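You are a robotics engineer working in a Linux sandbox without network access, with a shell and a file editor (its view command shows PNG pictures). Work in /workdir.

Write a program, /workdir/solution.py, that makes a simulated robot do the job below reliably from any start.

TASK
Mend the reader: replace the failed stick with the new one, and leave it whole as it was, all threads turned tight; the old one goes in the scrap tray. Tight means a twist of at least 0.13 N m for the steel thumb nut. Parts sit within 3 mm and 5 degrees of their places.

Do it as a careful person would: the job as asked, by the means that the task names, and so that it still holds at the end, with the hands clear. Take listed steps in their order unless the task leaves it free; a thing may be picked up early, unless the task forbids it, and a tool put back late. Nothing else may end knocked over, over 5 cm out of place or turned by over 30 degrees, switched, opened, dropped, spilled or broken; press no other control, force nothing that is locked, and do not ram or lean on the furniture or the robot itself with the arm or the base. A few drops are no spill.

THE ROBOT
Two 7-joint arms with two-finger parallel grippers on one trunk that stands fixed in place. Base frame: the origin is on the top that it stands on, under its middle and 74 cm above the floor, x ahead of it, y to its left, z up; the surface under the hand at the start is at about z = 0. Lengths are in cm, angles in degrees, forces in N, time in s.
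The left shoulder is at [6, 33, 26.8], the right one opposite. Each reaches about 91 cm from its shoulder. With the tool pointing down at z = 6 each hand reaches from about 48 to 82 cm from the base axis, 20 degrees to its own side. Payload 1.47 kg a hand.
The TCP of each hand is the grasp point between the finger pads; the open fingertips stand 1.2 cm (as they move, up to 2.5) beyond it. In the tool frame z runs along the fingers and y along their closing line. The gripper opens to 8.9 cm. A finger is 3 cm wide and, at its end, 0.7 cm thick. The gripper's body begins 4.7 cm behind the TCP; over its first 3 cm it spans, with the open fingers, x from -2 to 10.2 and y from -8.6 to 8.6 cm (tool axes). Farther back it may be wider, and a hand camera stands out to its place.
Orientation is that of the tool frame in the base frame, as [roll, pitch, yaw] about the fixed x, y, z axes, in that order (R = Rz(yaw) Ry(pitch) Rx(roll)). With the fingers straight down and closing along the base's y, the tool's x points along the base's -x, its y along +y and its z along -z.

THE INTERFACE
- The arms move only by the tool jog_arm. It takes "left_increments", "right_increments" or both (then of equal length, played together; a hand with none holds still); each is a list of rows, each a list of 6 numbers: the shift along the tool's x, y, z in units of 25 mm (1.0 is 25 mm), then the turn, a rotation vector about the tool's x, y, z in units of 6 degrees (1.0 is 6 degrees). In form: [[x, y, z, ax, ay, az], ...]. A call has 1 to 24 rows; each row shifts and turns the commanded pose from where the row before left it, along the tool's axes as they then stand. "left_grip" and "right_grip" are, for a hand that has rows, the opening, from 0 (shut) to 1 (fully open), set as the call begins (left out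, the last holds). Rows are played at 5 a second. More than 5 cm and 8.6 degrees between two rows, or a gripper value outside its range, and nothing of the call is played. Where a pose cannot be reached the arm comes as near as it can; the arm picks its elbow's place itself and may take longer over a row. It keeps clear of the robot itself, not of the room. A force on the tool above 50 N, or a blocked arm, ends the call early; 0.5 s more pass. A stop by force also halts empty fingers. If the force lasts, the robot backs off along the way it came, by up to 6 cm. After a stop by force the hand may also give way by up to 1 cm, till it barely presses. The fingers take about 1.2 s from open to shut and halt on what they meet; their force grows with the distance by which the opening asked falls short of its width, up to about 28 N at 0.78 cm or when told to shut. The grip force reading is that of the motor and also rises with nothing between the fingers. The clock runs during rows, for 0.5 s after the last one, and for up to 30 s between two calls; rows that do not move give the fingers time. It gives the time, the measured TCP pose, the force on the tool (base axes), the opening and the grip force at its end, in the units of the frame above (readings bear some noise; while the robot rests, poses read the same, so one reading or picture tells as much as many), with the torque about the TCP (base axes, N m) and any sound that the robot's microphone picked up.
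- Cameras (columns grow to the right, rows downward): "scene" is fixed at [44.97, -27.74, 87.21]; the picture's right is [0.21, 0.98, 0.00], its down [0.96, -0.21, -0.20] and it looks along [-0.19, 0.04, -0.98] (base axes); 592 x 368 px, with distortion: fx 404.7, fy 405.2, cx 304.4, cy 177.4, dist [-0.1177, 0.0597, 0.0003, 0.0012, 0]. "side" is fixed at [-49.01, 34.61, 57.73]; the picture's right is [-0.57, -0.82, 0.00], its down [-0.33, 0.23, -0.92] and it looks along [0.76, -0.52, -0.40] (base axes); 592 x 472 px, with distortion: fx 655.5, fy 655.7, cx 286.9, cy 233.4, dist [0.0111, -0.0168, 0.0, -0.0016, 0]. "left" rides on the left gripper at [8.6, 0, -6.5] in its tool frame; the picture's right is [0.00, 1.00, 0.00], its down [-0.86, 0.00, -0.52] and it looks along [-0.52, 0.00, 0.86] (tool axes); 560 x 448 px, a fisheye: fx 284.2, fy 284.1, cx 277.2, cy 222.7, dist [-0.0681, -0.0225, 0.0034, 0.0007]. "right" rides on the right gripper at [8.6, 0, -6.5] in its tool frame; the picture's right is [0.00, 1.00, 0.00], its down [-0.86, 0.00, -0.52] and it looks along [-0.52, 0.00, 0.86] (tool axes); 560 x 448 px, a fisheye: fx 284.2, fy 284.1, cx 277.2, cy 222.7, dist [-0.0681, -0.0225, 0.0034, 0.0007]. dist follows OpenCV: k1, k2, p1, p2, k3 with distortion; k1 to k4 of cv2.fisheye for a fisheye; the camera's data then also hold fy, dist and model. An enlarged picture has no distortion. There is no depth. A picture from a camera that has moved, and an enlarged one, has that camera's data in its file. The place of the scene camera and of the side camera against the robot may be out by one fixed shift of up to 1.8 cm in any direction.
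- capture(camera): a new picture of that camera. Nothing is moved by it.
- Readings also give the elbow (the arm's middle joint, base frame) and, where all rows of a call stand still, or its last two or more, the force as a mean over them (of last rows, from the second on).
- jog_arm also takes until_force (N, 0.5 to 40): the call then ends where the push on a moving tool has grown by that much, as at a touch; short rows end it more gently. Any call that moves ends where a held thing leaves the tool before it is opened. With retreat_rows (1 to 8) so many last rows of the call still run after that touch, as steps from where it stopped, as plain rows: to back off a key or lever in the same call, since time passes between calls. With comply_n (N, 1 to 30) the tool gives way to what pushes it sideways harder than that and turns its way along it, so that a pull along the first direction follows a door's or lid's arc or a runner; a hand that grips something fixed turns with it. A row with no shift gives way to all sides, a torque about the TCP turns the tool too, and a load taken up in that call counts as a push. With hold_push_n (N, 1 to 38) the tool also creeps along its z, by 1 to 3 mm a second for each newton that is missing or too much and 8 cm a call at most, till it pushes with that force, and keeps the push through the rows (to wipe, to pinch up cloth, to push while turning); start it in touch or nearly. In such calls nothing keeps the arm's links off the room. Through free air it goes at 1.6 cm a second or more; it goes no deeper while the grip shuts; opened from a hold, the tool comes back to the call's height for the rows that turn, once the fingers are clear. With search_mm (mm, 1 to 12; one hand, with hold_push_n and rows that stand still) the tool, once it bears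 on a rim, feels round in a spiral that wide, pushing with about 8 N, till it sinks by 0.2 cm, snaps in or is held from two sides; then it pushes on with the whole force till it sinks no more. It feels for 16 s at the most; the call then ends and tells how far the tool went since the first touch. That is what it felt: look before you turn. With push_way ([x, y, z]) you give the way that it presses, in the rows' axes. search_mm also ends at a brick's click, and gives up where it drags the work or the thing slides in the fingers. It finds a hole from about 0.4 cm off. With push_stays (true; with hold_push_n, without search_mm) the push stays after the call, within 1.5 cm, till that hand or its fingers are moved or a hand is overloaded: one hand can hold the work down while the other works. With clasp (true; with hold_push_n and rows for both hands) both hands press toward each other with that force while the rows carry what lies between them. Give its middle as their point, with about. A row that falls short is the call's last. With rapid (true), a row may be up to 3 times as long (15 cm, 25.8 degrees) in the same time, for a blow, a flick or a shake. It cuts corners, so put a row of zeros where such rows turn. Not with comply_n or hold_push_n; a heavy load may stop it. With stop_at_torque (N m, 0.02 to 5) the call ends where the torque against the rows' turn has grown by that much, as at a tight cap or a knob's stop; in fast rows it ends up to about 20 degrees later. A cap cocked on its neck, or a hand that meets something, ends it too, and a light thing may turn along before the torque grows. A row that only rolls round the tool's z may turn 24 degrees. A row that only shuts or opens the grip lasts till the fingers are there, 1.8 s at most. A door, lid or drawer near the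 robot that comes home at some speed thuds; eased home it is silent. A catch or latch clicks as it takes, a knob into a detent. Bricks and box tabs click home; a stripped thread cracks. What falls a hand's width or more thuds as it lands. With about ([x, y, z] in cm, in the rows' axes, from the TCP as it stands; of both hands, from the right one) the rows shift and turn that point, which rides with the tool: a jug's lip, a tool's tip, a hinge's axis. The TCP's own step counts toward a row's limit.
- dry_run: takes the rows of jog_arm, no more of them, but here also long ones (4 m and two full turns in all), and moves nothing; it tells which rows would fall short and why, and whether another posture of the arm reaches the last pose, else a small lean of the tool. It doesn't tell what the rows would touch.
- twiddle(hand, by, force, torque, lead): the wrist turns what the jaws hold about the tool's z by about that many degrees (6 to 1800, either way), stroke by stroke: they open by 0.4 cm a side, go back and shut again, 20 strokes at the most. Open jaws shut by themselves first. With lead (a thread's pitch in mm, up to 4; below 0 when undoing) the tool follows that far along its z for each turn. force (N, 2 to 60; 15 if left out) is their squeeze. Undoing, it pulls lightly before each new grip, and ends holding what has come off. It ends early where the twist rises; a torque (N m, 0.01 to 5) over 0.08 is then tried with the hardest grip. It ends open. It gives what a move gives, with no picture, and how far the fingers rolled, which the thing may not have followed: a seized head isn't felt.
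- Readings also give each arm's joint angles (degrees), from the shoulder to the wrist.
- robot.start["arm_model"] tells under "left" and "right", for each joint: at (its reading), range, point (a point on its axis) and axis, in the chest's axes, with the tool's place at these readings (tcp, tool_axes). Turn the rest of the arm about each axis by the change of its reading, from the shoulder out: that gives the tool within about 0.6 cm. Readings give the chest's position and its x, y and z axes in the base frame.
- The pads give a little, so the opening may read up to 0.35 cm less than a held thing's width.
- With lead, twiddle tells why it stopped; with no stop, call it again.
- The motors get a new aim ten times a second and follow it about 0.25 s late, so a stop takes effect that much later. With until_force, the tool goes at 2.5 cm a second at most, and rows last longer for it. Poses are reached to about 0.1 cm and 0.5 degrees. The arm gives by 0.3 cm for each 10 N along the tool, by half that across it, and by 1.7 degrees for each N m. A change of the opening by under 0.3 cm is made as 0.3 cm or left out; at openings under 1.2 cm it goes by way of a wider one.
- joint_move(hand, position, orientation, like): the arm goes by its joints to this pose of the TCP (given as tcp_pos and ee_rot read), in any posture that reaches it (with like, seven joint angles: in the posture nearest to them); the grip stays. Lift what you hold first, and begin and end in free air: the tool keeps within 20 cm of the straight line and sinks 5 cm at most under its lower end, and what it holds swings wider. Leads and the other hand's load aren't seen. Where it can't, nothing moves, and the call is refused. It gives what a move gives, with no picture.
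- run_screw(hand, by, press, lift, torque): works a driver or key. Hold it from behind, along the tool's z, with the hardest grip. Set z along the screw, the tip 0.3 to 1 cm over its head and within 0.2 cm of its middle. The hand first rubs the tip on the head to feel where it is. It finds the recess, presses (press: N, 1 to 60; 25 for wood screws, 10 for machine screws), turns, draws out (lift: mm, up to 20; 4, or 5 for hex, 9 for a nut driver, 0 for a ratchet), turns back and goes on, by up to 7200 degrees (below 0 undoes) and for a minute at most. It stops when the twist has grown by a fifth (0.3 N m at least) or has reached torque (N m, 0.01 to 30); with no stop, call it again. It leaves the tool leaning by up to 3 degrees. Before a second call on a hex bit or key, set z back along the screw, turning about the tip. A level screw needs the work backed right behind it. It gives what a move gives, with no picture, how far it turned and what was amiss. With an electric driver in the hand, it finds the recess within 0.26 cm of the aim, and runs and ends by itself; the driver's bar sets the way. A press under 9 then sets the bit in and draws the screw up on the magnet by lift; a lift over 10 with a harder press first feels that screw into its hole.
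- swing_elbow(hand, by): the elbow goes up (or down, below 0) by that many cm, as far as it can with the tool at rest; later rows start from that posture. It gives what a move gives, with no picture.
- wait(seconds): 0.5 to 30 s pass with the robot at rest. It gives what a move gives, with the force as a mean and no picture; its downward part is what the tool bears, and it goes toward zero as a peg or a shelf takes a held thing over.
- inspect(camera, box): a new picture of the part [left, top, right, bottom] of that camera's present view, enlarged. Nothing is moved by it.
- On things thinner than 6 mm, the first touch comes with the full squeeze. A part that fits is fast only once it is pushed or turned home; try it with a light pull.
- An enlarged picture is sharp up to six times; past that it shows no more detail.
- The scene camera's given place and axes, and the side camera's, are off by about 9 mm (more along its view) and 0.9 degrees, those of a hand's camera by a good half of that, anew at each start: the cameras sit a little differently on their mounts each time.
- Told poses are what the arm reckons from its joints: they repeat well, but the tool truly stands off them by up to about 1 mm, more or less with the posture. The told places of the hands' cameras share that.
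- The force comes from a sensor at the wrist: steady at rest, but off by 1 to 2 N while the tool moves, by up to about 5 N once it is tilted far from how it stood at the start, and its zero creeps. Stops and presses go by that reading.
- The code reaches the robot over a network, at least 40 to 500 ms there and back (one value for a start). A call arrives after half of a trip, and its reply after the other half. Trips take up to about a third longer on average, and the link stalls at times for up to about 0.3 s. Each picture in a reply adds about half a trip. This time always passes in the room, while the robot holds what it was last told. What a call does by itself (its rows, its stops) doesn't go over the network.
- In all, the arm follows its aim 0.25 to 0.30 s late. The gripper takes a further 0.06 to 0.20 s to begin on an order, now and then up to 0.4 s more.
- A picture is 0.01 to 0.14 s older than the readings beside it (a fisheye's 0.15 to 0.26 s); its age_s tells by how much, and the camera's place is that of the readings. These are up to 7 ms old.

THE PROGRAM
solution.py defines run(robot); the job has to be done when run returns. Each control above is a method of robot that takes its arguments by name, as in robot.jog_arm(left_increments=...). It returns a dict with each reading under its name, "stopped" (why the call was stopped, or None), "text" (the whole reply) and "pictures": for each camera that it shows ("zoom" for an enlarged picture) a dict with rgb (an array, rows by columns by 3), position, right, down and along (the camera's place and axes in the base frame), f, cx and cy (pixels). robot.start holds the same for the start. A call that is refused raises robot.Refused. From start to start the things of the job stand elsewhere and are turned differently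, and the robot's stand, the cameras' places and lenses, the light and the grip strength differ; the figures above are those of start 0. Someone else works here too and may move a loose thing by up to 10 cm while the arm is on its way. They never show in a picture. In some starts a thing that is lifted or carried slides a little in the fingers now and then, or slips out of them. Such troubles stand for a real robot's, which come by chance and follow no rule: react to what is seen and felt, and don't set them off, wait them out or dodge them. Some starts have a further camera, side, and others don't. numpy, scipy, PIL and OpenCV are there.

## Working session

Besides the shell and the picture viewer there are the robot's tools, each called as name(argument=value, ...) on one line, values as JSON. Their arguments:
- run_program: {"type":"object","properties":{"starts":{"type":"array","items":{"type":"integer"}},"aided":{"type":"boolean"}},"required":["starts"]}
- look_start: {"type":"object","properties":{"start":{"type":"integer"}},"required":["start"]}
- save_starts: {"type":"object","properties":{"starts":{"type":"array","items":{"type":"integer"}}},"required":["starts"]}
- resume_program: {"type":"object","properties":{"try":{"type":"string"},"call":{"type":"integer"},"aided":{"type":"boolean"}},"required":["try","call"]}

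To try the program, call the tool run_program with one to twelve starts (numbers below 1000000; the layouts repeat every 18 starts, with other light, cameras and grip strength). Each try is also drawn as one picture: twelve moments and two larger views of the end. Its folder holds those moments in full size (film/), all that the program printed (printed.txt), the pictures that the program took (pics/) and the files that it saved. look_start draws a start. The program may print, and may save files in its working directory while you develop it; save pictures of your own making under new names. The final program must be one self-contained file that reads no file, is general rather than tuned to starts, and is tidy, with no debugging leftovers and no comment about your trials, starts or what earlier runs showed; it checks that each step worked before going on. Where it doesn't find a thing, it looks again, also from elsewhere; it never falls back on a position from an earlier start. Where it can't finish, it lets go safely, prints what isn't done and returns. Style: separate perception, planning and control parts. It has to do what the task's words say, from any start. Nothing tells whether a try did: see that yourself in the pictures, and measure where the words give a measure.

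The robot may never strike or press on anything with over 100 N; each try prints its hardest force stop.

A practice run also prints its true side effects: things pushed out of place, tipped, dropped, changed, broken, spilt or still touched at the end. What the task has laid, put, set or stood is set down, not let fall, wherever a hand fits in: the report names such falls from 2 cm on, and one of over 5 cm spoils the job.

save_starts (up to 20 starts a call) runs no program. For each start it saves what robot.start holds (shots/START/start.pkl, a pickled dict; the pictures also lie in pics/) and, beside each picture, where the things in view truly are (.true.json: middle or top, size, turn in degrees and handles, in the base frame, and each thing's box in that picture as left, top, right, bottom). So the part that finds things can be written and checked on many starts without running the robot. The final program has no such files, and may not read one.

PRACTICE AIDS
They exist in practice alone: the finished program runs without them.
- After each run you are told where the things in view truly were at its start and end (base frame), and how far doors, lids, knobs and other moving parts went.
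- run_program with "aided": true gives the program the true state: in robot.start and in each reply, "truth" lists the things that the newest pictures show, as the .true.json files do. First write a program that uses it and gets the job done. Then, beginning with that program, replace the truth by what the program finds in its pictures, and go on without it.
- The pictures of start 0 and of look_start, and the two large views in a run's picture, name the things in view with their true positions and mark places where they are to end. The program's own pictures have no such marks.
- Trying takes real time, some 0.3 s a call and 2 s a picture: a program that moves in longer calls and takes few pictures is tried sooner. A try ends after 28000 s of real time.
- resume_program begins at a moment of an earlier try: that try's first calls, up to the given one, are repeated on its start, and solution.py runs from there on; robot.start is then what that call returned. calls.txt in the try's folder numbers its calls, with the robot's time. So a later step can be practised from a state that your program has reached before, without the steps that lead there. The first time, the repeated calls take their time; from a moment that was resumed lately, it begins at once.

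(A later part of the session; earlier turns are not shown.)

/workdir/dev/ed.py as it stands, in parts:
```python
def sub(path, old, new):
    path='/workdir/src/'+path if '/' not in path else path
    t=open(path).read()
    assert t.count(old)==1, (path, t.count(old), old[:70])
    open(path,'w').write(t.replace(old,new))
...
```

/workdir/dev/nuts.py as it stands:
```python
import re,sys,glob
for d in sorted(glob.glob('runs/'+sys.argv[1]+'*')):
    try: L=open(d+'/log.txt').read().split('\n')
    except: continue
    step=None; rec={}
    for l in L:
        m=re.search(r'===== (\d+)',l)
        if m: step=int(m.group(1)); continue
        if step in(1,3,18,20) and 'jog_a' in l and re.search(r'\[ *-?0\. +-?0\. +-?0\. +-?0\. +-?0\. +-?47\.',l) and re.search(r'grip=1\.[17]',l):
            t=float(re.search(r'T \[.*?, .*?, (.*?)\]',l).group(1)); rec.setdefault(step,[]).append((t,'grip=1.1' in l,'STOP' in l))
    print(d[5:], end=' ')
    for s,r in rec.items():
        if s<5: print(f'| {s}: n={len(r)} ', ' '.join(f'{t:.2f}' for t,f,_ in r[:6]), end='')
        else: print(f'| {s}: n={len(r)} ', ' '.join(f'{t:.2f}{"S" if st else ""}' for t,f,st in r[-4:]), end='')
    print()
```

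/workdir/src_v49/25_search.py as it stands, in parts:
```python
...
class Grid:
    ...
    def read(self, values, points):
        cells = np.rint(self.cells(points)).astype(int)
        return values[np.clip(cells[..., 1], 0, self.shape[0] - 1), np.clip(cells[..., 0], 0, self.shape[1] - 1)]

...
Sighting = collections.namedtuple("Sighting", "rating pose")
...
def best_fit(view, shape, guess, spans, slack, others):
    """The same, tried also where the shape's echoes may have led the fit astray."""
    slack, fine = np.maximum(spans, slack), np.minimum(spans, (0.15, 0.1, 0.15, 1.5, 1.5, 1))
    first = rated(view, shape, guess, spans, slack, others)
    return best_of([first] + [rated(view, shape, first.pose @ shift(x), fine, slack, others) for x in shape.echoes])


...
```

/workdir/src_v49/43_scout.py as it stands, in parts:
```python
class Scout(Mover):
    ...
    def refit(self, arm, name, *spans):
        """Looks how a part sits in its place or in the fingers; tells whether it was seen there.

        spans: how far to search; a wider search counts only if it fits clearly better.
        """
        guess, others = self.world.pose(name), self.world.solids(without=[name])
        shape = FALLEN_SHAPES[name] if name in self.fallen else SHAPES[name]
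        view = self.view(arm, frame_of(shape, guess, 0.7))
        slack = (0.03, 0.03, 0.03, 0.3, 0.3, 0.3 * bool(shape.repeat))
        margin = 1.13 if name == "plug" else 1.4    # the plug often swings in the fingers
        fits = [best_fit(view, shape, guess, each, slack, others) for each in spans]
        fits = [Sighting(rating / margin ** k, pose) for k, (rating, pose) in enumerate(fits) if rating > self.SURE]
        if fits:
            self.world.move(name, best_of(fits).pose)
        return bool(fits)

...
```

```bash
cd /workdir && cat src/25_search.py; cat /tmp/h4.py; cat dev/tail.py
```

```text
def ramp(values, low, high):
    return np.clip((values - low) / (high - low), 0, 1)


def likeness(colours, name):
    """How well an array of RGB values, rows by columns by 3, has the named colour."""
    hue, saturation, value = cv2.split(cv2.cvtColor(colours.astype(np.float32) / 255, cv2.COLOR_RGB2HSV))
    if name == "dark":
        return ramp(value, 0.5, 0.35) * ramp(saturation * value, 0.2, 0.12)
    if name == "grey":
        return ramp(saturation, 0.35, 0.2) * ramp(value, 0.1, 0.2)
    middle, spread, least = {"blue": (220, 18, 0.42), "red": (358, 14, 0.3), "copper": (24, 12, 0.26),
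                             "green": (140, 28, 0.22), "yellow": (48, 12, 0.3)}[name]
    return ramp(np.abs(wrap(hue - middle)), spread + 8, spread) * ramp(saturation, least - 0.08, least + 0.08)


def colour_match(view, shape, pose, others=()):
    """How well the shape's spots that are in view have their colours, from 0 to 1."""
    solids = [solid.moved(pose) for solid in shape.solids] + list(others)
    scores = {}
    for colour, spots in shape.spots.items():
        points = carry(pose, spots + [0, 0, 0.02])
        points = points[view.sees(points, solids)]
        if len(points):
            scores[colour] = likeness(view.colours(view.project(points)[None]), colour)[0]
    limits = [0.35 + np.mean(scores.get(colour, 0)) for colour in shape.telltales]
    return min([np.concatenate(list(scores.values())).mean() if scores else 0.4] + limits)


class Grid:
    """A lattice of places on a level plane; rows run along y and columns along x."""

    def __init__(self, low, high, step):
        self.low, self.step = np.array(low[:2], float), step
        self.xs, self.ys = (np.arange(low[k], high[k], step) for k in (0, 1))
        self.shape = len(self.ys), len(self.xs)

    def points(self, z=0.0):
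        x, y = np.meshgrid(self.xs, self.ys)
        return np.dstack([x, y, np.full(x.shape, z)])

    def cells(self, points):
        return (points[..., :2] - self.low) / self.step

    def read(self, values, points):
        cells = np.rint(self.cells(points)).astype(int)
        return values[np.clip(cells[..., 1], 0, self.shape[0] - 1), np.clip(cells[..., 0], 0, self.shape[1] - 1)]

    def fill(self, values, points, value):
        """Sets the cells under the points' convex hull."""
        hull = cv2.convexHull(np.rint(16 * self.cells(points)).astype(np.int32))
        cv2.fillConvexPoly(values, hull, float(value), shift=4)

    def disc(self, radius):
        size = 2 * int(round(radius / self.step)) + 1
        return cv2.getStructuringElement(cv2.MORPH_ELLIPSE, (size, size))

    def grown(self, values, radius):
        return cv2.dilate(values.astype(np.float32), self.disc(radius))

    def closed(self, mask, radius):
        return cv2.morphologyEx(mask.astype(np.uint8), cv2.MORPH_CLOSE, self.disc(radius),
                                borderType=cv2.BORDER_REPLICATE) > 0

    def picture(self, view, z):
        """The view's colours on the plane at this height, and where the view shows that plane."""
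        points = self.points(z)
        seen = view.sees(points.reshape(-1, 3)).reshape(self.shape)
        return view.colours(view.project(points)), seen


Sighting = collections.namedtuple("Sighting", "rating pose")


def best_first(sightings):
    return sorted(sightings, key=lambda sighting: -sighting.rating)


def best_of(sightings):
    return best_first(sightings)[0]


def imprint(view, shape, pose, face):
    """A shape as the view casts it on the plane at height face: its edges (place, angle) and spots (colour, place)."""
    def cast(points):
        return (view.eye + (points - view.eye) * (face - view.eye[2]) / (points[:, 2:] - view.eye[2]))[:, :2]

    def shown(points):
        hidden = [solid.hides(points, carry(inverse(pose), view.eye)) for solid in shape.solids]
        return (np.abs(carry(pose, points)[:, 2] - face) < 0.7) & ~np.any(hidden, 0)

    points, tangents, _ = shape.edges_for(carry(inverse(pose), view.eye))
    chosen = np.flatnonzero(shown(points))
    chosen = chosen[np.linspace(0, len(chosen) - 1, min(len(chosen), 70)).astype(int)]
    places = cast(carry(pose, points[chosen]))
    along = cast(carry(pose, points[chosen] + 0.01 * tangents[chosen])) - places
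    spots = [(colour, place) for colour, spots in shape.spots.items()
             for place in cast(carry(pose, spots[shown(spots + [0, 0, 0.02])]))]
    return list(zip(places, np.arctan2(along[:, 0], -along[:, 1]))), spots


def search(view, shape, middle, reach, rest=UPRIGHT):
    """The three likeliest sightings of a shape within reach, which rests like this but for its place and yaw."""
    step = 0.1 if shape.radius < 2 else 0.2 if shape.radius < 6 else 0.3
    margin, middle = int((shape.radius + 2) / step), np.array(middle[:2])
    grid = Grid(middle - reach - margin * step, middle + reach + margin * step, step)
    face = carry(rest, [(0, 0, 0), (0, 0, shape.face)])[:, 2].max()
    colours, seen = grid.picture(view, face)
    dx, dy = (cv2.Sobel(colours, cv2.CV_32F, *order, scale=1 / 8) for order in ((1, 0), (0, 1)))
    energy = (dx * dx + dy * dy).mean(2) + 1e-6
    gain = seen / energy * np.sqrt(energy) / (np.sqrt(energy) + 4)
    doubled = [cv2.GaussianBlur((gain * part.mean(2)).astype(np.float32), (0, 0), 0.8)
               for part in (dx * dx - dy * dy, 2 * dx * dy)]
    tints = {name: (likeness(colours, name) * seen).astype(np.float32) for name in shape.spots}
    rows, columns = grid.shape[0] - 2 * margin, grid.shape[1] - 2 * margin

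    def window(values, place):
        column, row = np.clip(np.rint((place - middle) / step).astype(int), -margin, margin) + margin
        return values[row:row + rows, column:column + columns]

    best, best_yaw = np.full((rows, columns), -9.0), np.zeros((rows, columns))
    repeat = max(shape.repeat, 1) if abs(rest[2, 2]) > 0.5 else 360
    for yaw in np.arange(0, repeat, 4 if shape.radius > 6 else 8 if shape.radius > 2 else 15):
        edges, spots = imprint(view, shape, flat(*middle, 0, yaw) @ rest, face)
        score = np.zeros((rows, columns), np.float32)
        for place, angle in edges:
            score += window(doubled[0], place) * np.float32(np.cos(2 * angle) / len(edges))
            score += window(doubled[1], place) * np.float32(np.sin(2 * angle) / len(edges))
        for name, place in spots:
            score += window(tints[name], place) * np.float32(0.6 / len(spots))
        best_yaw[score > best] = yaw
        best = np.maximum(best, score)
    sightings = []
    for _ in range(3):
        row, column = np.unravel_index(best.argmax(), best.shape)
        pose = flat(grid.xs[column + margin], grid.ys[row + margin], 0, best_yaw[row, column])
        sightings.append(Sighting(best[row, column], pose @ rest))
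        cv2.circle(best, (int(column), int(row)), int(2 / step), -9.0, -1)
    return sightings


def search_fallen(view, name, middle, reach, height_at, count):
    """The likeliest poses of a part that lies anyhow, on the table or on other things; so many for each rest."""
    shape, poses = FALLEN_SHAPES[name], []
    for rest in RESTS[name]:
        sightings = [sighting for level in (0, 1.2, 2.2, 3.2, 5)
                     for sighting in search(view, shape, middle, reach, raised(rest, level))
                     if level < height_at(place_of(sighting.pose)) + 0.7 and sighting.rating > 0.3]
        poses += distinct(view, shape, [sighting.pose for sighting in best_first(sightings)])[:count]
    return poses


def distinct(view, shape, poses):
    """Of the poses that the view shows on one spot, the first."""
    rays = [unit(carry(pose, (0, 0, shape.face / 2)) - view.eye) for pose in poses]
    kept = []
    for index, ray in enumerate(rays):
        if all(np.linalg.norm(ray - rays[other]) > 0.045 for other in kept):
            kept.append(index)
    return [poses[index] for index in kept]


def rated(view, shape, guess, spans, slack, others):
    """Fits a shape near a guess; gives its rating, from 0 to 1, and its pose."""
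    fit = fit_shape([view], shape, guess, spans, slack, others)
    colour = colour_match(view, shape, fit.pose, others)
    return Sighting(fit.found * ramp(colour, 0.1, 0.7) * min(1, fit.seen / 0.08), fit.pose)


def best_fit(view, shape, guess, spans, slack, others):
    """The same, tried also where the shape's echoes may have led the fit astray."""
    slack, fine = np.maximum(spans, slack), np.minimum(spans, (0.15, 0.1, 0.15, 1.5, 1.5, 1))
    first = rated(view, shape, guess, spans, slack, others)
    return best_of([first] + [rated(view, shape, first.pose @ shift(x), fine, slack, others) for x in shape.echoes])


def end_for_end(shape, pose):
    return pose @ shift(shape.points[:, 0].min() + shape.points[:, 0].max()) @ turn(z=180)


def identify(view, shape, guess, others=(), slack=(0, 0, 0, 0, 0, 0)):
    """Fits a shape at a rough pose, and the other way round if that is clearly better."""
    spans = (0.8, 0.8, 0, 0, 0, 5 if shape.repeat else 0)
    sighting = best_fit(view, shape, guess, spans, slack, others)
    if shape.repeat == 360:
        reverse = best_fit(view, shape, end_for_end(shape, guess), spans, slack, others)
        if reverse.rating > 1.1 * sighting.rating:
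            return reverse
    return sighting


def resting(shape, pose, others):
    """How likely a shape can rest at this pose, from 0 to 1: not in the table, in another thing or in the air."""
    corners = carry(pose, shape.corners())
    points, core = np.vstack([carry(pose, shape.points), corners]), 0.6 * corners + 0.4 * corners.mean(0)
    gap, core_gap = (np.min([each[:, 2]] + [solid.distance(each) for solid in others]) for each in (points, core))
    return ramp(points[:, 2].min(), -1.0, -0.4) * ramp(core_gap, -0.45, -0.25) * (1 - 0.2 * ramp(gap, 0.5, 1.5))


def fit_freely(views, shape, guess, random):
    """Fits a shape in all six steps, by drawing poses about the best so far."""
    pose, ray = guess, np.r_[unit(place_of(guess) - views[0].eye) @ guess[:3, :3], 0, 0, 0]
    spread = np.diag(np.square([0.25 + 0.06 * shape.radius, 0.3, 0.3, 10, 10, 6])) + np.outer(ray, ray)
    for _ in range(10):
        steps = random.multivariate_normal(np.zeros(6), spread, 4000)
        reach = 2 * np.hypot(steps[:, :3].std(0).max(), np.radians(steps[:, 3:].std(0).max()) * shape.radius)
        scores = edge_scores(outlines_near(views, shape, pose, reach), pose, steps, 0.25)
        elite = steps[np.argsort(-scores)[:60]]
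        pose, spread = nudge(pose, elite.mean(0)), 1.3 * np.cov(elite.T)
    return fit_shape(views, shape, pose, np.zeros(6), (0.2, 0.2, 0.2, 3, 3, 3)).pose


def fit_fallen(views, shape, guess, others, random):
    """The best of several fits of a part that lies anyhow, each rated by the worst view."""
    def sighting(start):
        pose, slack = fit_freely(views, shape, start, random), (0.05, 0.05, 0.05, 0.5, 0.5, 0.5)
        rating = min(rated(view, shape, pose, np.zeros(6), slack, others).rating for view in views)
        return Sighting(rating * resting(shape, pose, others), pose)

    best = best_of([sighting(guess) for _ in range(3)])
    if shape.repeat == 360:
        best = best_of([best] + [sighting(end_for_end(shape, best.pose) @ shift(x)) for x in (0, 0.3, -0.3)])
    return best


def near(name, first, second, distance, angle):
    """Whether two poses of a part are alike, but for turns that don't show."""
    change = inverse(first) @ second
    repeat = SHAPES[name].repeat
    spin = abs(wrap(yaw_of(change) * 360 / repeat)) * repeat / 360 if repeat else 0
    return np.linalg.norm(place_of(change)) < distance and max(lean_of(change), spin) < angle


def around(pose, x, y, top):
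    """The corners of a box that stands about a pose."""
    return carry(pose, list(itertools.product((-x, x), (-y, y), (0, top))))


def frame_of(shape, pose, margin):
    """Points that frame a shape with a margin."""
    corners = carry(pose, shape.corners())
    return np.vstack([corners + [x, y, 0] for x, y in polygon(0, 0, margin, 8)])
import pickle,numpy as np,collections,sys
np.set_printoptions(precision=2,suppress=True,linewidth=200)
R=[r for r in pickle.load(open('/tmp/hand2.pkl','rb')) if r[2]['narrow'][1] is not None]
def pick(res,name,keys,prefs):
    c=[(res[k][0]/(p[name=='plug'] if isinstance(p,tuple) else p),k) for k,p in zip(keys,prefs) if res[k][0]>.52]
    return max(c)[1] if c else None
def stats(keys,prefs,show=False):
    bad=collections.Counter(); none=0; E=collections.defaultdict(list)
    for p,name,res in R:
        k=pick(res,name,keys,prefs); g=name.split()[-1]
        if k is None: none+=1; continue
        e=res[k][1]; E[g].append(e[0])
        if e[0]>.25 or e[1]>5:
            bad[g]+=1
            if show: print('  ',p[14:-4],g,k,'guess',round(res['guess'][1][0],2),*[f'{a} {res[a][0]:.2f}/{res[a][1][0]:.2f}/{res[a][1][1]:.0f}' for a in keys])
    print(keys,prefs,'none',none,'bad',dict(bad),{n:round(float(np.percentile(e,90)),2) for n,e in sorted(E.items())})
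W=(1.4,1.13)
stats(('narrow','wide'),(1,W))
stats(('narrowy','wide'),(1,W))
stats(('narrowy','widey'),(1,W))
for s in (1.0,1.03,1.07):
    stats(('still','narrow','wide'),(1,s,(1.4*s,1.13)))
    stats(('still','narrowy','wide'),(1,s,(1.4*s,1.13)))
stats(('still','narrowy','widey'),(1,1.03,(1.2,1.13)))
stats(('still','narrowy','wide'),(1,1.03,(1.4,1.13)),True)
print({k:round(np.mean([r[2][k][3] for r in R]),2) for k in R[0][2] if k!='guess'})


# ---------------------------------------------------------------- DEV TAIL (not in the final build)
import os, pickle, json, time, traceback
np.set_printoptions(precision=2, suppress=True, linewidth=200)
_LOG = None; _R = None; _print = print
TRUE = {"reader": "reader base", "hood": "fan hood", "heat sink": "heat sink", "plug": "retaining plug", "old stick": "failed stick",
        "new stick": "new stick", "tray": "scrap tray", "first nut": "steel thumb nut", "second nut": "steel thumb nut"}
MIDDLE = {"reader": (0, 0, 1.95), "hood": (0, 0, 1.2), "heat sink": (0, 0, .85), "plug": (0, 0, .22), "old stick": (-.28, 0, .4),
          "new stick": (-.28, 0, .4), "tray": (0, 0, 1.1), "first nut": (0, 0, .55), "second nut": (0, 0, .55)}
def log(*a):
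    _LOG.write(f'{_R.n:4d} {_R.t:6.1f} ' + ' '.join(str(x) for x in a) + '\n'); _LOG.flush()
def print(*a):
    _print(f'[{_R.n} {_R.t:.0f}s]', *a); log('PRINT', *a)
def vs_truth(name, pose):
    T = [t for t in (_R.truth or []) if t['name'] == TRUE[name] and 'centre' in t]
    if not T: return ''
    c = carry(pose, MIDDLE[name]); t = min(T, key=lambda t: np.linalg.norm(c - t['centre']))
    dy = wrap(2 * (yaw_of(pose) - t['yaw'] + 90 * ('stick' in name))) / 2
    return f"ERR {c - t['centre']} yaw {dy:.1f} tilt {t['tilt']}"
class Proxy:
    def __init__(s, robot):
        s.robot, s.Refused, s.n, s.t, s.truth, s.last = robot, robot.Refused, 0, robot.start['time_s'], robot.start.get('truth'), dict(robot.start)
        s.start = robot.start
    def __getattr__(s, name):
        def call(**k):
            s.n += 1
            try: r = getattr(s.robot, name)(**k)
            except s.Refused as e:
                log('REFUSED', name, e); raise
            s.t = r.get('time_s', s.t); s.truth = r.get('truth') or s.truth
            s.last.update({a: b for a, b in r.items() if a not in ('pictures', 'truth')})
            hands = [h for h in HANDS if h + '_increments' in k or k.get('hand') == h]
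            for h in hands:
                rows = np.array(k.get(h + '_increments', [[0] * 6])) * Arm.ROW_UNITS
                opts = {a: (round(b * 8.9, 2) if a.endswith('grip') else b) for a, b in k.items() if not a.endswith('increments') and a not in ('hand', 'position', 'orientation', 'like', 'push_way')}
                log(' ', name[:5], h[0], len(rows), rows.sum(0), *[f'{a.split("_")[-1]}={b}' for a, b in opts.items()], '->', r[h + '_tcp_pos'], r[h + '_ee_rot'], 'F', r[h + '_force'], 'T', r[h + '_wrist_torque'], 'w', r[h + '_grip_width'],
                    ('q ' + str(np.round(r[h + '_joint angles']).astype(int)) if np.abs(rows[:, :3]).sum() > 5 or name == 'joint_move' else ''), ('HEARD ' + str(r['heard'])) if r.get('heard') else '', ('STOP ' + r['stopped'][:110]) if r.get('stopped') else '')
            if not hands and name == 'wait': log('  wait', *[(r[h + '_force'], r[h + '_wrist_torque']) for h in HANDS], r.get('heard') or '')
            elif not hands and r.get('heard'): log('  HEARD', r['heard'])
            return r
        return call
def overlay(view, shape, pose, tag, others=()):
    o = Outline(view, shape, pose, 3, others); im = np.ascontiguousarray(view.rgb[:, :, ::-1])
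    if len(o.points):
        e, s = o.nearest_edges(np.zeros(len(o.points)), 1.5); tol = max(1., .03 * view.scale(place_of(pose)))
        for p, ee, ss in zip(o.pixels, e, s):
            cv2.circle(im, tuple(int(v) for v in p * 16), 18, (0, 255, 0) if abs(ee) < tol and ss > .35 else (0, 0, 255), -1, cv2.LINE_AA, 4)
    cv2.putText(im, f'{_R.n} {tag}', (3, 16), 0, .55, (0, 255, 255), 2)
    cv2.imwrite(f'o_{_R.n:04d}.jpg', im)
_views = {}
def _keep(view, **k):
    pickle.dump(dict(lens=view.lens, png=cv2.imencode('.png', view.rgb)[1], pose=view.pose, tool=view.tool, truth=_R.truth, places=dict(_JOB.world.places),
                     screens=[(s.normals, s.offsets) for s in view.screens if isinstance(s, Solid)], **k), open(f'v_{_R.n:04d}.pkl', 'wb'))
_view = Scout.view
def _v(self, arm, points=None):
    v = _views['last'] = _view(self, arm, points); return v
Scout.view = _v
_rate = Scout.rate
def _r(self, arm, name, guess, focus=None):
    rating, pose = _rate(self, arm, name, guess, focus)
    log('RATE', name, arm and arm.name, f'{rating:.2f}', place_of(pose), f'yaw {yaw_of(pose):.1f}', 'moved', between(guess, pose), vs_truth(name, pose))
    overlay(_views['last'], self.world.shape(name), pose, f'{name} {rating:.2f}', self.world.solids(without=[name, *self.world.riders(name)]))
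    _keep(_views['last'], kind='rate', name=name, guess=guess, result=pose)
    return Sighting(rating, pose)
Scout.rate = _r
_refit = Scout.refit
def _f(self, arm, name, *spans):
    _views['fits'] = []; before = self.world.pose(name); ok = _refit(self, arm, name, *spans); pose = self.world.pose(name)
    fit = min(_views['fits'], key=lambda f: apart(f.pose, pose)[0]) if ok else _views['fit']
    log('REFIT', name, 'on', self.world.parent(name), ok, f'rating {fit.found:.2f}', 'moved', between(before, fit.pose), vs_truth(name, fit.pose))
    overlay(_views['last'], SHAPES[name], fit.pose, f'refit {name} {fit.found:.2f}', self.world.solids(without=[name]))
    _keep(_views['last'], kind='refit', name=name, guess=before, result=fit.pose, spans=spans)
    return ok
Scout.refit = _f
_fit_fallen = fit_fallen
def fit_fallen(views, shape, guess, others, random):
    t = time.process_time(); rating, pose = _fit_fallen(views, shape, guess, others, random); name = next(n for n, s in FALLEN_SHAPES.items() if s is shape)
    if rating > 0.4 or len(views) > 1: log('FALLEN', name, len(views), f'{rating:.2f}', place_of(pose), f'yaw {yaw_of(pose):.1f} lean {lean_of(pose):.1f}', vs_truth(name, pose))
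    if _views.get('best', (0, 0))[0] != _R.n or rating > _views['best'][1]:
        _views['best'] = _R.n, rating
        overlay(views[-1], shape, pose, f'fallen {name} {rating:.2f}', others); _keep(views[-1], kind='fallen', name=name, guess=guess, result=pose)
    return Sighting(rating, pose)
_search_fallen = search_fallen
def search_fallen(view, name, middle, reach, height_at, count):
    r = _search_fallen(view, name, middle, reach, height_at, count)
    if count > 1:
        _keep(view, kind='search', name=name, middle=middle, reach=reach)
        log('SEARCH_FALLEN', name, middle, len(r), [(t['centre'], t['tilt']) for t in _R.truth or [] if t['name'] == TRUE[name] and 'centre' in t])
    return r
_jog = Arm.jog; _carries = collections.Counter(); _armed = {}
def _j(self, steps, opening=None, **options):
    if self.load and self.load in _armed and len(steps) > 5:
        share = _armed.pop(self.load); k = max(2, int(share * len(steps))); _jog(self, steps[:k]); log('INJECT DROP', self.load, place_of(self.world.pose(self.load)))
        w = GRASPS[self.load].width
        for width in (w + 1.6, w + 1.6, w - 1):
            self.call('jog_arm', **{self.name + '_increments': [[0] * 6], self.name + '_grip': width / 8.9})
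        self.track(self.aim, 'the held thing left the tool'); return 'left'
    return _jog(self, steps, opening, **options)
Arm.jog = _j
_carry_to = Handler.carry_to
def _c(self, arm, places, swing=0.0):
    _carries[arm.load] += 1
    for item in str(_CFG.get('drop', '')).split(','):
        f = item.split(':')
        if len(f) == 4 and os.getcwd().endswith('start' + f[0]) and f[1] == arm.load and int(f[2]) == _carries[arm.load]: _armed[arm.load] = float(f[3])
    return _carry_to(self, arm, places, swing)
Handler.carry_to = _c
_best_fit = best_fit
def best_fit(*a, **k):
    r = _best_fit(*a, **k); _views['fit'] = Fit(r[1], 0, r[0]); _views.setdefault('fits', []).append(_views['fit']); return r
_fit_mount = fit_mount
def fit_mount(views, shape, poses, mount):
    r = _fit_mount(views, shape, poses, mount)
    log('MOUNT', len(views), between(mount, r[0]), f'miss {r[2]:.2f}', place_of(r[1]), yaw_of(r[1]).round(2), vs_truth('reader', r[1])); return r
def _trace(cls, name, show=lambda a, r: ''):
    f = getattr(cls, name)
    def g(self, *a, **k):
        t = time.process_time()
        try: r = f(self, *a, **k)
        except Failure as e:
            log('FAIL in', name, e); raise
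        log(name.upper(), show(a, r), f'cpu {time.process_time() - t:.1f}'); return r
    setattr(cls, name, g)
_trace(Planner, 'route', lambda a, r: (a[0], place_of(a[1]), f'top {max(p[2, 3] for p in r[0]):.1f} cost {r[1]:.1f}'))
_trace(Planner, 'approach', lambda a, r: (r[1].round(), f'{r[2]:.1f}'))
_trace(Planner, 'choose_visit', lambda a, r: r); _trace(Planner, 'choose_pair', lambda a, r: r)
for _n in ('come_down', 'close_on', 'set_down', 'thread_on', 'slide_on', 'confirm', 'move_part'): _trace(Handler, _n, lambda a, r: r)
_trace(Job, 'start_nut', lambda a, r: (r, round(_JOB.height_over(*a), 2), [(t['centre'], t['tilt']) for t in _R.truth or [] if t['name'] == 'steel thumb nut']))
_trace(Handler, 'drag', lambda a, r: a)
for _n in ('loosen', 'run_down', 'join_in', 'press_plug', 'plug_holds'): _trace(Job, _n, lambda a, r: r)
_trace(Mover, 'travel', lambda a, r: r or 'BLOCKED')
for _n in ('find', 'discover', 'find_fallen'): _trace(Scout, _n, lambda a, r: a[-1])
_trace(Scout, 'locate', lambda a, r: r or 'MOVED')
for _n in ('urge', 'bear'): _trace(Arm, _n, lambda a, r: (r, [(h, x.push) for h, x in _JOB.arms.items() if not x.at_rest]))
def _floor_png(job):
    f = job.floor; im = np.zeros((*f.grid.shape, 3), np.uint8); im[f.known] = 90; im[f.clutter] = (0, 0, 200)
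    im[..., 1] = np.maximum(im[..., 1], np.clip(f.terrain(job.world) * 25, 0, 255)); cv2.imwrite('floor.png', im.transpose(1, 0, 2))
def _state(job):
    return dict(places=dict(job.world.places), floor={k: getattr(job.floor, k) for k in ('known', 'clutter', 'heights')}, n=_R.n, t=_R.t, last=dict(_R.last), aims={h: a.aim for h, a in job.arms.items()},
                arms={h: (a.mount, a.at_rest) for h, a in job.arms.items()}, extra={k: v for k, v in job.__dict__.items() if k not in ('world', 'floor', 'arms', 'planner', 'parking', 'overhead', 'robot', 'fallen')})
_Job = Job
class Job(_Job):
    def __init__(self, robot):
        global _JOB
        _JOB = self; super().__init__(robot); self.first_step = 0
        if _STATE:
            self.world.places.update(_STATE['places']); self.floor.__dict__.update(_STATE['floor']); self.__dict__.update(_STATE['extra'])
            for h, a in self.arms.items():
                a.mount, a.at_rest = _STATE['arms'][h]; a.camera.doubt = self.overhead.doubt = 0; a.read(_STATE['last']); a.aim = _STATE.get('aims', {}).get(h, a.pose)
            self.first_step = _CFG['step']
    def steps(self):
        def wrapped(i, label, step):
            def go():
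                os.path.exists(f'state_{i:02d}.pkl') or pickle.dump(_state(self), open(f'state_{i:02d}.pkl', 'wb')); log('=====', i, label); _print(f'== {i} [{_R.n} {_R.t:.0f}s] {label}')
                if i >= _CFG.get('stop', 99): raise SystemExit
                if i == _CFG.get('probe_step', self.first_step) and _CFG.get('probe') and os.getcwd().endswith(str(_CFG.get('probe_start', ''))):
                    exec(open(_CFG['probe']).read(), dict(globals(), job=self, robot=_R))
                step(); _floor_png(self)
            return go
        return [(label, wrapped(i, label, step)) for i, (label, step) in enumerate(super().steps())][self.first_step:]
    def let_go(self):
        log(traceback.format_exc())
        if not _CFG.get('no_let_go'): super().let_go()
_run = run
def run(robot):
    global _LOG, _R, _STATE, _CFG
    _CFG = CONFIG; _LOG = open('log.txt', 'w'); _R = Proxy(robot); _STATE = None
    if robot.start['time_s'] > 0:
        d = '/workdir/runs/' + _CFG['run']; _R.start = pickle.load(open(d + '/start.pkl', 'rb')); _STATE = pickle.load(open(f"{d}/state_{_CFG['step']:02d}.pkl", 'rb')); _R.n = _STATE['n']; _R.last = dict(_STATE['last'])
        assert abs(_STATE['t'] - robot.start['time_s']) < 12, (_STATE['t'], robot.start['time_s'])
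    pickle.dump(dict(_R.start), open('start.pkl', 'wb')); t = time.time()
    try: _run(_R)
    except SystemExit: pass
    except Exception: log(traceback.format_exc()); _print(traceback.format_exc()[-1500:])
    _print(f'END calls {_R.n} sim {_R.t:.0f} real {time.time() - t:.0f} cpu {time.process_time():.0f}')
```

```bash
cd /workdir && python3 /tmp/h4.py | cut -c1-220; python3 dev/nuts.py 049 | tail -30; grep -n "refit(" src/*.py
```

```text
('narrow', 'wide') (1, (1.4, 1.13)) none 6 bad {'nut': 6, 'stick': 11, 'plug': 6, 'sink': 1} {'hood': 0.12, 'nut': 0.21, 'plug': 0.19, 'sink': 0.13, 'stick': 0.21}
('narrowy', 'wide') (1, (1.4, 1.13)) none 6 bad {'plug': 6, 'nut': 12, 'stick': 2, 'sink': 1} {'hood': 0.12, 'nut': 0.24, 'plug': 0.19, 'sink': 0.13, 'stick': 0.14}
('narrowy', 'widey') (1, (1.4, 1.13)) none 5 bad {'plug': 7, 'nut': 13, 'stick': 2, 'sink': 1} {'hood': 0.12, 'nut': 0.24, 'plug': 0.2, 'sink': 0.13, 'stick': 0.14}
('still', 'narrow', 'wide') (1, 1.0, (1.4, 1.13)) none 6 bad {'nut': 5, 'stick': 6, 'plug': 5, 'sink': 2} {'hood': 0.12, 'nut': 0.2, 'plug': 0.17, 'sink': 0.12, 'stick': 0.14}
('still', 'narrowy', 'wide') (1, 1.0, (1.4, 1.13)) none 6 bad {'plug': 6, 'nut': 7, 'stick': 2, 'sink': 2} {'hood': 0.12, 'nut': 0.23, 'plug': 0.18, 'sink': 0.12, 'stick': 0.14}
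('still', 'narrow', 'wide') (1, 1.03, (1.442, 1.13)) none 6 bad {'stick': 7, 'sink': 3, 'plug': 3} {'hood': 0.12, 'nut': 0.14, 'plug': 0.17, 'sink': 0.12, 'stick': 0.14}
('still', 'narrowy', 'wide') (1, 1.03, (1.442, 1.13)) none 6 bad {'plug': 5, 'stick': 3, 'sink': 3} {'hood': 0.12, 'nut': 0.14, 'plug': 0.17, 'sink': 0.12, 'stick': 0.14}
('still', 'narrow', 'wide') (1, 1.07, (1.498, 1.13)) none 6 bad {'stick': 7, 'sink': 4, 'plug': 3} {'hood': 0.12, 'nut': 0.14, 'plug': 0.17, 'sink': 0.12, 'stick': 0.14}
('still', 'narrowy', 'wide') (1, 1.07, (1.498, 1.13)) none 6 bad {'plug': 4, 'stick': 3, 'sink': 4} {'hood': 0.12, 'nut': 0.14, 'plug': 0.17, 'sink': 0.12, 'stick': 0.14}
('still', 'narrowy', 'widey') (1, 1.03, (1.2, 1.13)) none 5 bad {'plug': 7, 'stick': 3, 'sink': 3, 'nut': 1} {'hood': 0.12, 'nut': 0.14, 'plug': 0.17, 'sink': 0.12, 'stick': 0.14}
   033_start29/v_0508 plug narrowy guess 0.18 still 0.86/0.17/1 narrowy 0.95/0.50/0 wide 0.85/0.17/0
   034_start45/v_0545 stick still guess 0.56 still 0.63/0.60/0 narrowy 0.65/0.62/0 wide 0.55/0.19/0
   037_start38/v_0400 plug narrowy guess 0.1 still 0.52/0.11/10 narrowy 0.72/0.10/6 wide 0.79/0.15/1
   037_start41/v_0348 sink still guess 0.13 still 0.89/0.11/5 narrowy 0.90/0.16/5 wide 0.64/0.29/5
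   039_start121/v_0444 plug wide guess 0.29 still 0.61/0.27/12 narrowy 0.78/0.09/5 wide 0.95/0.31/0
   039_start121/v_0488 plug wide guess 0.71 still 0.65/0.74/41 narrowy 0.69/0.69/40 wide 0.85/0.51/18
   049_start121/v_0447 plug wide guess 0.28 still 0.63/0.24/10 narrowy 0.72/0.12/5 wide 0.93/0.30/0
   049_start123/v_0806 sink still guess 0.23 still 0.93/0.26/4 narrowy 0.93/0.19/3 wide 0.95/0.09/2
   049_start123/v_0814 sink narrowy guess 0.57 still 0.88/0.50/0 narrowy 0.90/0.30/1 wide 0.95/0.11/1
   049_start133/v_0557 stick narrowy guess 0.6 still 0.87/0.52/0 narrowy 0.93/0.48/0 wide 0.93/0.39/0
   049_start141/v_0549 stick still guess 0.34 still 0.98/0.27/0 narrowy 0.98/0.10/0 wide 0.85/0.34/0
('still', 'narrowy', 'wide') (1, 1.03, (1.4, 1.13)) none 6 bad {'plug': 5, 'stick': 3, 'sink': 3} {'hood': 0.12, 'nut': 0.14, 'plug': 0.17, 'sink': 0.12, 'stick': 0.14}
{'still': np.float64(0.28), 'narrow': np.float64(0.16), 'narrowy': np.float64(0.27), 'wide': np.float64(0.17), 'widey': np.float64(0.29)}
049_start108 | 1: n=48  0.01 -0.01 0.01 0.02 0.02 -0.01| 18: n=48  0.03 0.06 -0.18S -0.21S
049_start117 | 1: n=48  0.01 0.00 -0.03 0.02 -0.01 -0.02| 18: n=48  0.01 0.05 -0.15S -0.21S
049_start121 | 1: n=48  -0.02 0.00 0.02 0.01 0.01 -0.02| 18: n=47  -0.03 -0.04 -0.14S -0.23S
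049_start123 | 1: n=48  -0.02 0.02 0.01 -0.02 -0.03 0.03| 18: n=48  0.01 0.11 -0.16S -0.17S
049_start127 | 1: n=48  0.00 0.00 0.02 0.02 0.03 -0.02| 18: n=47  0.00 0.00 -0.05S -0.17S
049_start129 | 1: n=48  0.01 0.00 0.00 0.02 0.00 0.03| 18: n=48  0.01 0.08 -0.18S -0.17S
049_start130 | 1: n=48  -0.01 -0.01 0.02 0.02 -0.02 0.02| 18: n=47  0.01 -0.02 -0.07S -0.15S
049_start133 | 1: n=48  -0.01 -0.01 0.00 0.02 -0.03 0.02| 18: n=48  -0.03 0.17 -0.20S -0.20S
049_start135 | 1: n=48  0.01 0.01 0.02 0.02 0.02 -0.02| 18: n=48  -0.01 0.08 -0.20S -0.19S
049_start136 | 1: n=48  -0.01 -0.03 0.02 0.01 0.01 0.02| 18: n=48  0.04 0.19 -0.14S -0.16S
049_start138 | 1: n=48  0.00 -0.01 -0.02 0.02 0.02 -0.02| 18: n=47  0.06 0.05 0.04S -0.06S
049_start141 | 1: n=48  0.01 0.01 -0.01 0.01 0.01 0.01
src/43_scout.py:112:    def refit(self, arm, name, *spans):
src/46_handler.py:123:        if not self.refit(arm, arm.load, (0.4, 0, 0.3, 0, 5, 0), (1.2, 0, 0.8, 0, 18, 0)):
src/46_handler.py:281:        if not (upright and self.refit(arm, name, spans) and near(name, world.at(place), world.pose(name), *limits)):
src/50_job.py:173:            seen = self.refit(arm, nut, (0.5, 0.5, 0, 0, 0, 0))
src/50_job.py:311:        if not self.refit(arm, name, (0.7, 0.15, 0, 0, 0, 1.5)):
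```

```bash
cd /workdir && cat dev/nuts.py; grep -n "RUN_DOWN" runs/049_start138/log.txt; n=$(grep -n "RUN_DOWN" runs/049_start138/log.txt | tail -1 | cut -d: -f1); sed -n "$((n-12)),$((n+3))p" runs/049_start138/log.txt | cut -c1-330; ls runs/049_start138 | grep -v "^[ov]_"
```

```text
import re,sys,glob
for d in sorted(glob.glob('runs/'+sys.argv[1]+'*')):
    try: L=open(d+'/log.txt').read().split('\n')
    except: continue
    step=None; rec={}
    for l in L:
        m=re.search(r'===== (\d+)',l)
        if m: step=int(m.group(1)); continue
        if step in(1,3,18,20) and 'jog_a' in l and re.search(r'\[ *-?0\. +-?0\. +-?0\. +-?0\. +-?0\. +-?47\.',l) and re.search(r'grip=1\.[17]',l):
            t=float(re.search(r'T \[.*?, .*?, (.*?)\]',l).group(1)); rec.setdefault(step,[]).append((t,'grip=1.1' in l,'STOP' in l))
    print(d[5:], end=' ')
    for s,r in rec.items():
        if s<5: print(f'| {s}: n={len(r)} ', ' '.join(f'{t:.2f}' for t,f,_ in r[:6]), end='')
        else: print(f'| {s}: n={len(r)} ', ' '.join(f'{t:.2f}{"S" if st else ""}' for t,f,st in r[-4:]), end='')
    print()
1241: 795 1647.3 RUN_DOWN True cpu 0.4
1387: 915 1873.3 RUN_DOWN True cpu 0.4
 904 1842.3   jog_a l 3 [  0.   0.   0.   0.   0. -47.] grip=2.7 -> [27.69, 1.59, 5.7] [-179.8, 0.4, -26.1] F [0.0, 0.2, 0.1] T [-0.04, 0.04, 0.06] w 2.65   
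 905 1846.1   jog_a l 13 [ 0.  0.  0.  0.  0. 47.] torque=0.22 grip=1.1 -> [27.68, 1.59, 5.69] [-179.8, 0.4, -73.2] F [-0.1, 0.1, 0.1] T [-0.03, 0.04, 0.07] w 2.2   
 906 1847.7   jog_a l 3 [  0.     0.     0.     0.     0.   -46.96] grip=2.7 -> [27.7, 1.58, 5.68] [-179.8, 0.4, -26.2] F [0.2, 0.4, 0.0] T [-0.06, 0.07, 0.08] w 2.67   
 907 1851.5   jog_a l 13 [ 0.  0.  0.  0.  0. 47.] torque=0.22 grip=1.1 -> [27.68, 1.57, 5.67] [-179.8, 0.4, -73.5] F [-2.1, -1.2, 0.1] T [-0.05, 0.04, 0.09] w 2.11   
 908 1853.1   jog_a l 3 [  0.     0.     0.     0.     0.   -47.07] grip=2.7 -> [27.68, 1.61, 5.67] [-179.7, 0.3, -26.0] F [0.1, 0.3, 0.2] T [-0.05, 0.05, 0.07] w 2.65   
 909 1856.9   jog_a l 13 [ 0.  0.  0.  0.  0. 47.] torque=0.22 grip=1.1 -> [27.66, 1.6, 5.66] [-179.8, 0.4, -73.3] F [0.0, 0.6, 0.0] T [-0.1, 0.05, 0.06] w 2.2   
 910 1858.5   jog_a l 3 [  0.     0.     0.     0.     0.   -46.96] grip=2.7 -> [27.67, 1.61, 5.64] [-179.8, 0.4, -26.1] F [-0.3, 0.2, 0.0] T [-0.03, 0.0, 0.07] w 2.67   
 911 1862.3   jog_a l 13 [ 0.  0.  0.  0.  0. 47.] torque=0.22 grip=1.1 -> [27.67, 1.62, 5.64] [-180.0, 0.4, -73.7] F [-1.2, 2.6, -0.2] T [-0.09, 0.03, 0.05] w 2.16   
 912 1863.9   jog_a l 3 [  0.     0.     0.     0.     0.   -47.11] grip=2.7 -> [27.71, 1.56, 5.69] [-179.9, 0.2, -26.0] F [0.0, 0.5, 0.1] T [-0.08, 0.04, 0.06] w 2.67   
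 913 1868.7   jog_a l 13 [ 0.  0.  0.  0.  0. 47.] torque=0.22 grip=1.1 -> [27.72, 1.6, 5.69] [-179.9, 0.1, -73.1] F [-0.5, 0.3, 0.6] T [-0.06, 0.09, 0.04] w 2.16   STOP stopped in row 13 (left hand): the torque grew by the amount asked; the commanded pose is now the measured one
 914 1870.5   jog_a l 3 [  0.     0.     0.     0.     0.   -46.85] grip=2.7 -> [27.73, 1.61, 5.67] [-179.9, 0.1, -26.1] F [-0.4, 0.5, -0.1] T [-0.07, -0.02, 0.07] w 2.67   
 915 1873.3   jog_a l 13 [ 0.  0.  0.  0.  0. 47.] torque=0.22 grip=1.1 -> [27.78, 1.61, 5.66] [-179.9, 0.1, -37.5] F [0.0, 0.4, 0.3] T [-0.05, 0.03, -0.06] w 2.11   STOP stopped in row 5 (left hand): the torque grew by the amount asked; the commanded pose is now the measured one
 915 1873.3 RUN_DOWN True cpu 0.4
 916 1874.5   jog_a l 1 [0. 0. 0. 0. 0. 0.] grip=3.2 -> [27.78, 1.61, 5.65] [-179.9, 0.1, -37.4] F [-0.2, 0.2, 0.1] T [-0.04, 0.01, 0.06] w 3.16   
 917 1876.3   jog_a l 5 [-0.01 -0.01 -4.5   0.    0.    0.  ] -> [27.75, 1.6, 10.15] [-179.9, 0.1, -37.4] F [-0.1, 0.1, 0.1] T [-0.02, 0.02, 0.07] w 3.16   
 918 1876.3 RATE reader left 0.94 [32.9  -4.48  0.02] yaw -49.8 moved [ 0.   -0.03  0.02  0.12  0.1  -0.1 ] ERR [ 0.1   0.01 -0.03] yaw 0.2 tilt 0
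calls.txt
film
film.png
floor.png
log.txt
pics
printed.txt
solution.py
start.pkl
state_00.pkl
state_01.pkl
state_02.pkl
state_03.pkl
state_04.pkl
state_05.pkl
state_06.pkl
state_07.pkl
state_08.pkl
state_09.pkl
state_10.pkl
state_11.pkl
state_12.pkl
state_13.pkl
state_14.pkl
state_15.pkl
state_16.pkl
state_17.pkl
state_18.pkl
state_19.pkl
```

```bash
cd /workdir && cat > /tmp/e1.py <<'EOF'
exec(open('/workdir/dev/ed.py').read())
sub('43_scout.py', '''    def refit(self, arm, name, *spans):
        """Looks how a part sits in its place or in the fingers; tells whether it was seen there.

        spans: how far to search; a wider search counts only if it fits clearly better.
        """''', '''    def refit(self, arm, name, spans, *wider):
        """Looks how a part sits in its place or in the fingers; tells whether it was seen there.

        spans: how far to search; wider: further spans, each with the margin by which its fit has to be better.
        """''')
sub('43_scout.py', '''        margin = 1.13 if name == "plug" else 1.4    # the plug often swings in the fingers
        fits = [best_fit(view, shape, guess, each, slack, others) for each in spans]
        fits = [Sighting(rating / margin ** k, pose) for k, (rating, pose) in enumerate(fits) if rating > self.SURE]
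''', '''        fits = [(best_fit(view, shape, guess, each, slack, others), margin) for each, margin in ((spans, 1), *wider)]
        fits = [Sighting(rating / margin, pose) for (rating, pose), margin in fits if rating > self.SURE]
''')
sub('46_handler.py', '''        if not self.refit(arm, arm.load, (0.4, 0, 0.3, 0, 5, 0), (1.2, 0, 0.8, 0, 18, 0)):
''', '''        slid = (0.4, 0.08, 0.3, 0, 5, 0), 1.03
        swung = (1.2, 0, 0.8, 0, 18, 0), 1.13 if arm.load == "plug" else 1.35   # the plug often swings
        if not self.refit(arm, arm.load, (0.12, 0.06, 0.1, 0, 2, 0), slid, swung):
''')
EOF
cat dev/ed.py; python3 /tmp/e1.py && sed -i 's/if step in(1,3,18,20)/if step in(1,2,16,18)/' dev/nuts.py && python3 dev/nuts.py 049 | cut -c1-200; dev/ev.sh 049_start123 | sed -n 1,400p | grep -n "=====\|PRINT" | cut -c1-200
```

```text
def sub(path, old, new):
    path='/workdir/src/'+path if '/' not in path else path
    t=open(path).read()
    assert t.count(old)==1, (path, t.count(old), old[:70])
    open(path,'w').write(t.replace(old,new))
def between(path, start, end, new):
    path='/workdir/src/'+path if '/' not in path else path
    t=open(path).read()
    assert t.count(start)==1, (path, t.count(start), start[:70])
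    a=t.index(start); b=len(t) if end is None else t.index(end,a+1)
    open(path,'w').write(t[:a]+new+t[b:])
049_start108 | 1: n=48  0.01 -0.01 0.01 0.02 0.02 -0.01| 2: n=48  -0.02 -0.02 0.00 0.00 -0.02 -0.02| 16: n=47  0.00 0.00 -0.08S -0.12S| 18: n=48  0.03 0.06 -0.18S -0.21S
049_start117 | 1: n=48  0.01 0.00 -0.03 0.02 -0.01 -0.02| 2: n=48  0.00 0.02 0.02 0.02 0.00 0.02| 16: n=48  0.00 0.15 -0.15S -0.15S| 18: n=48  0.01 0.05 -0.15S -0.21S
049_start121 | 1: n=48  -0.02 0.00 0.02 0.01 0.01 -0.02| 2: n=48  0.02 -0.01 0.02 0.02 0.03 0.01| 16: n=47  -0.02 -0.03 -0.16S -0.18S| 18: n=47  -0.03 -0.04 -0.14S -0.23S
049_start123 | 1: n=48  -0.02 0.02 0.01 -0.02 -0.03 0.03| 2: n=48  0.01 -0.03 0.01 -0.02 -0.01 -0.03| 16: n=48  -0.02 0.04 -0.09S -0.11S| 18: n=48  0.01 0.11 -0.16S -0.17S
049_start127 | 1: n=48  0.00 0.00 0.02 0.02 0.03 -0.02| 2: n=48  0.00 -0.01 -0.01 0.00 -0.02 -0.01| 16: n=48  0.01 0.11 -0.05S -0.16S| 18: n=47  0.00 0.00 -0.05S -0.17S
049_start129 | 1: n=48  0.01 0.00 0.00 0.02 0.00 0.03| 2: n=48  0.00 -0.02 0.02 -0.01 0.02 0.02| 16: n=47  0.04 0.01 0.02S -0.18S| 18: n=48  0.01 0.08 -0.18S -0.17S
049_start130 | 1: n=48  -0.01 -0.01 0.02 0.02 -0.02 0.02| 2: n=48  -0.01 -0.02 0.01 0.02 0.01 -0.02| 16: n=47  0.02 0.01 -0.02S -0.18S| 18: n=47  0.01 -0.02 -0.07S -0.15S
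049_start133 | 1: n=48  -0.01 -0.01 0.00 0.02 -0.03 0.02| 2: n=48  0.00 -0.02 0.02 -0.01 0.02 -0.02| 16: n=47  -0.01 0.01 -0.15S -0.07S| 18: n=48  -0.03 0.17 -0.20S -0.20S
049_start135 | 1: n=48  0.01 0.01 0.02 0.02 0.02 -0.02| 2: n=48  -0.01 -0.01 -0.02 -0.03 -0.03 0.01| 16: n=47  -0.01 -0.04 0.02S -0.20S| 18: n=48  -0.01 0.08 -0.20S -0.19S
049_start136 | 1: n=48  -0.01 -0.03 0.02 0.01 0.01 0.02| 2: n=48  -0.04 -0.03 0.01 0.00 0.01 -0.01| 16: n=48  0.02 0.18 -0.14S -0.14S| 18: n=48  0.04 0.19 -0.14S -0.16S
049_start138 | 1: n=48  0.00 -0.01 -0.02 0.02 0.02 -0.02| 2: n=48  0.01 0.03 0.02 0.02 0.03 0.02| 16: n=47  0.07 0.06 -0.03S -0.09S| 18: n=47  0.06 0.05 0.04S -0.06S
049_start141 | 1: n=48  0.01 0.01 -0.01 0.01 0.01 0.01| 2: n=48  0.01 0.01 0.00 0.01 -0.01 0.01
17: 51 117.8 ===== 1 take the first nut off
29: 184 387.7 ===== 2 take the second nut off
39: 316 654.6 ===== 3 take the hood off
44: 332 688.8 ===== 4 take the heat sink off
49: 349 728.1 ===== 5 look into the reader
58: 364 770.6 ===== 6 pull the plug
69: 398 850.8 ===== 7 put the plug aside
75: 407 867.1 ===== 8 draw the old stick from its socket
93: 450 962.8 ===== 9 put the old stick in the tray
107: 480 1027.1 ===== 10 lay the new stick in
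115: 499 1063.8 ===== 11 push the new stick home
128: 545 1152.7 ===== 12 push the plug in
132: 555 1179.8 PRINT Trouble: the plug slipped out of the fingers; looking for it.
147: 571 1227.2 PRINT Trouble: the plug is not where it fell; looking for it.
195: 669 1481.3 ===== 13 put the heat sink on
205: 688 1535.2 PRINT Trouble: the left arm falls short; trying another way.
211: 695 1550.9 PRINT Trouble: the heat sink slipped out of the fingers; looking for it.
229: 739 1659.9 PRINT Trouble: the heat sink slipped out of the fingers; looking for it.
243: 747 1680.2 PRINT Trouble: no hand reaches there; trying another way.
265: 803 1853.2 PRINT Trouble: the left hand doesn't reach there; trying another way.
280: 844 1948.0 ===== 14 put the hood on
293: 882 2069.7 PRINT Trouble: the left hand doesn't reach there; trying another way.
309: 927 2171.3 PRINT Trouble: the left arm falls short; trying another way.
320: 950 2222.8 PRINT Trouble: the left arm falls short; trying another way.
334: 991 2327.3 PRINT Trouble: the left hand doesn't reach there; trying another way.
345:1020 2389.5 ===== 15 put the first nut on
359:1057 2477.5 ===== 16 tighten the first nut
365:1163 2700.6 ===== 17 put the second nut on
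378:1197 2782.8 ===== 18 tighten the second nut
383:1301 2991.3 ===== 19 check the work
388:1311 3031.2 PRINT The reader is mended.
```

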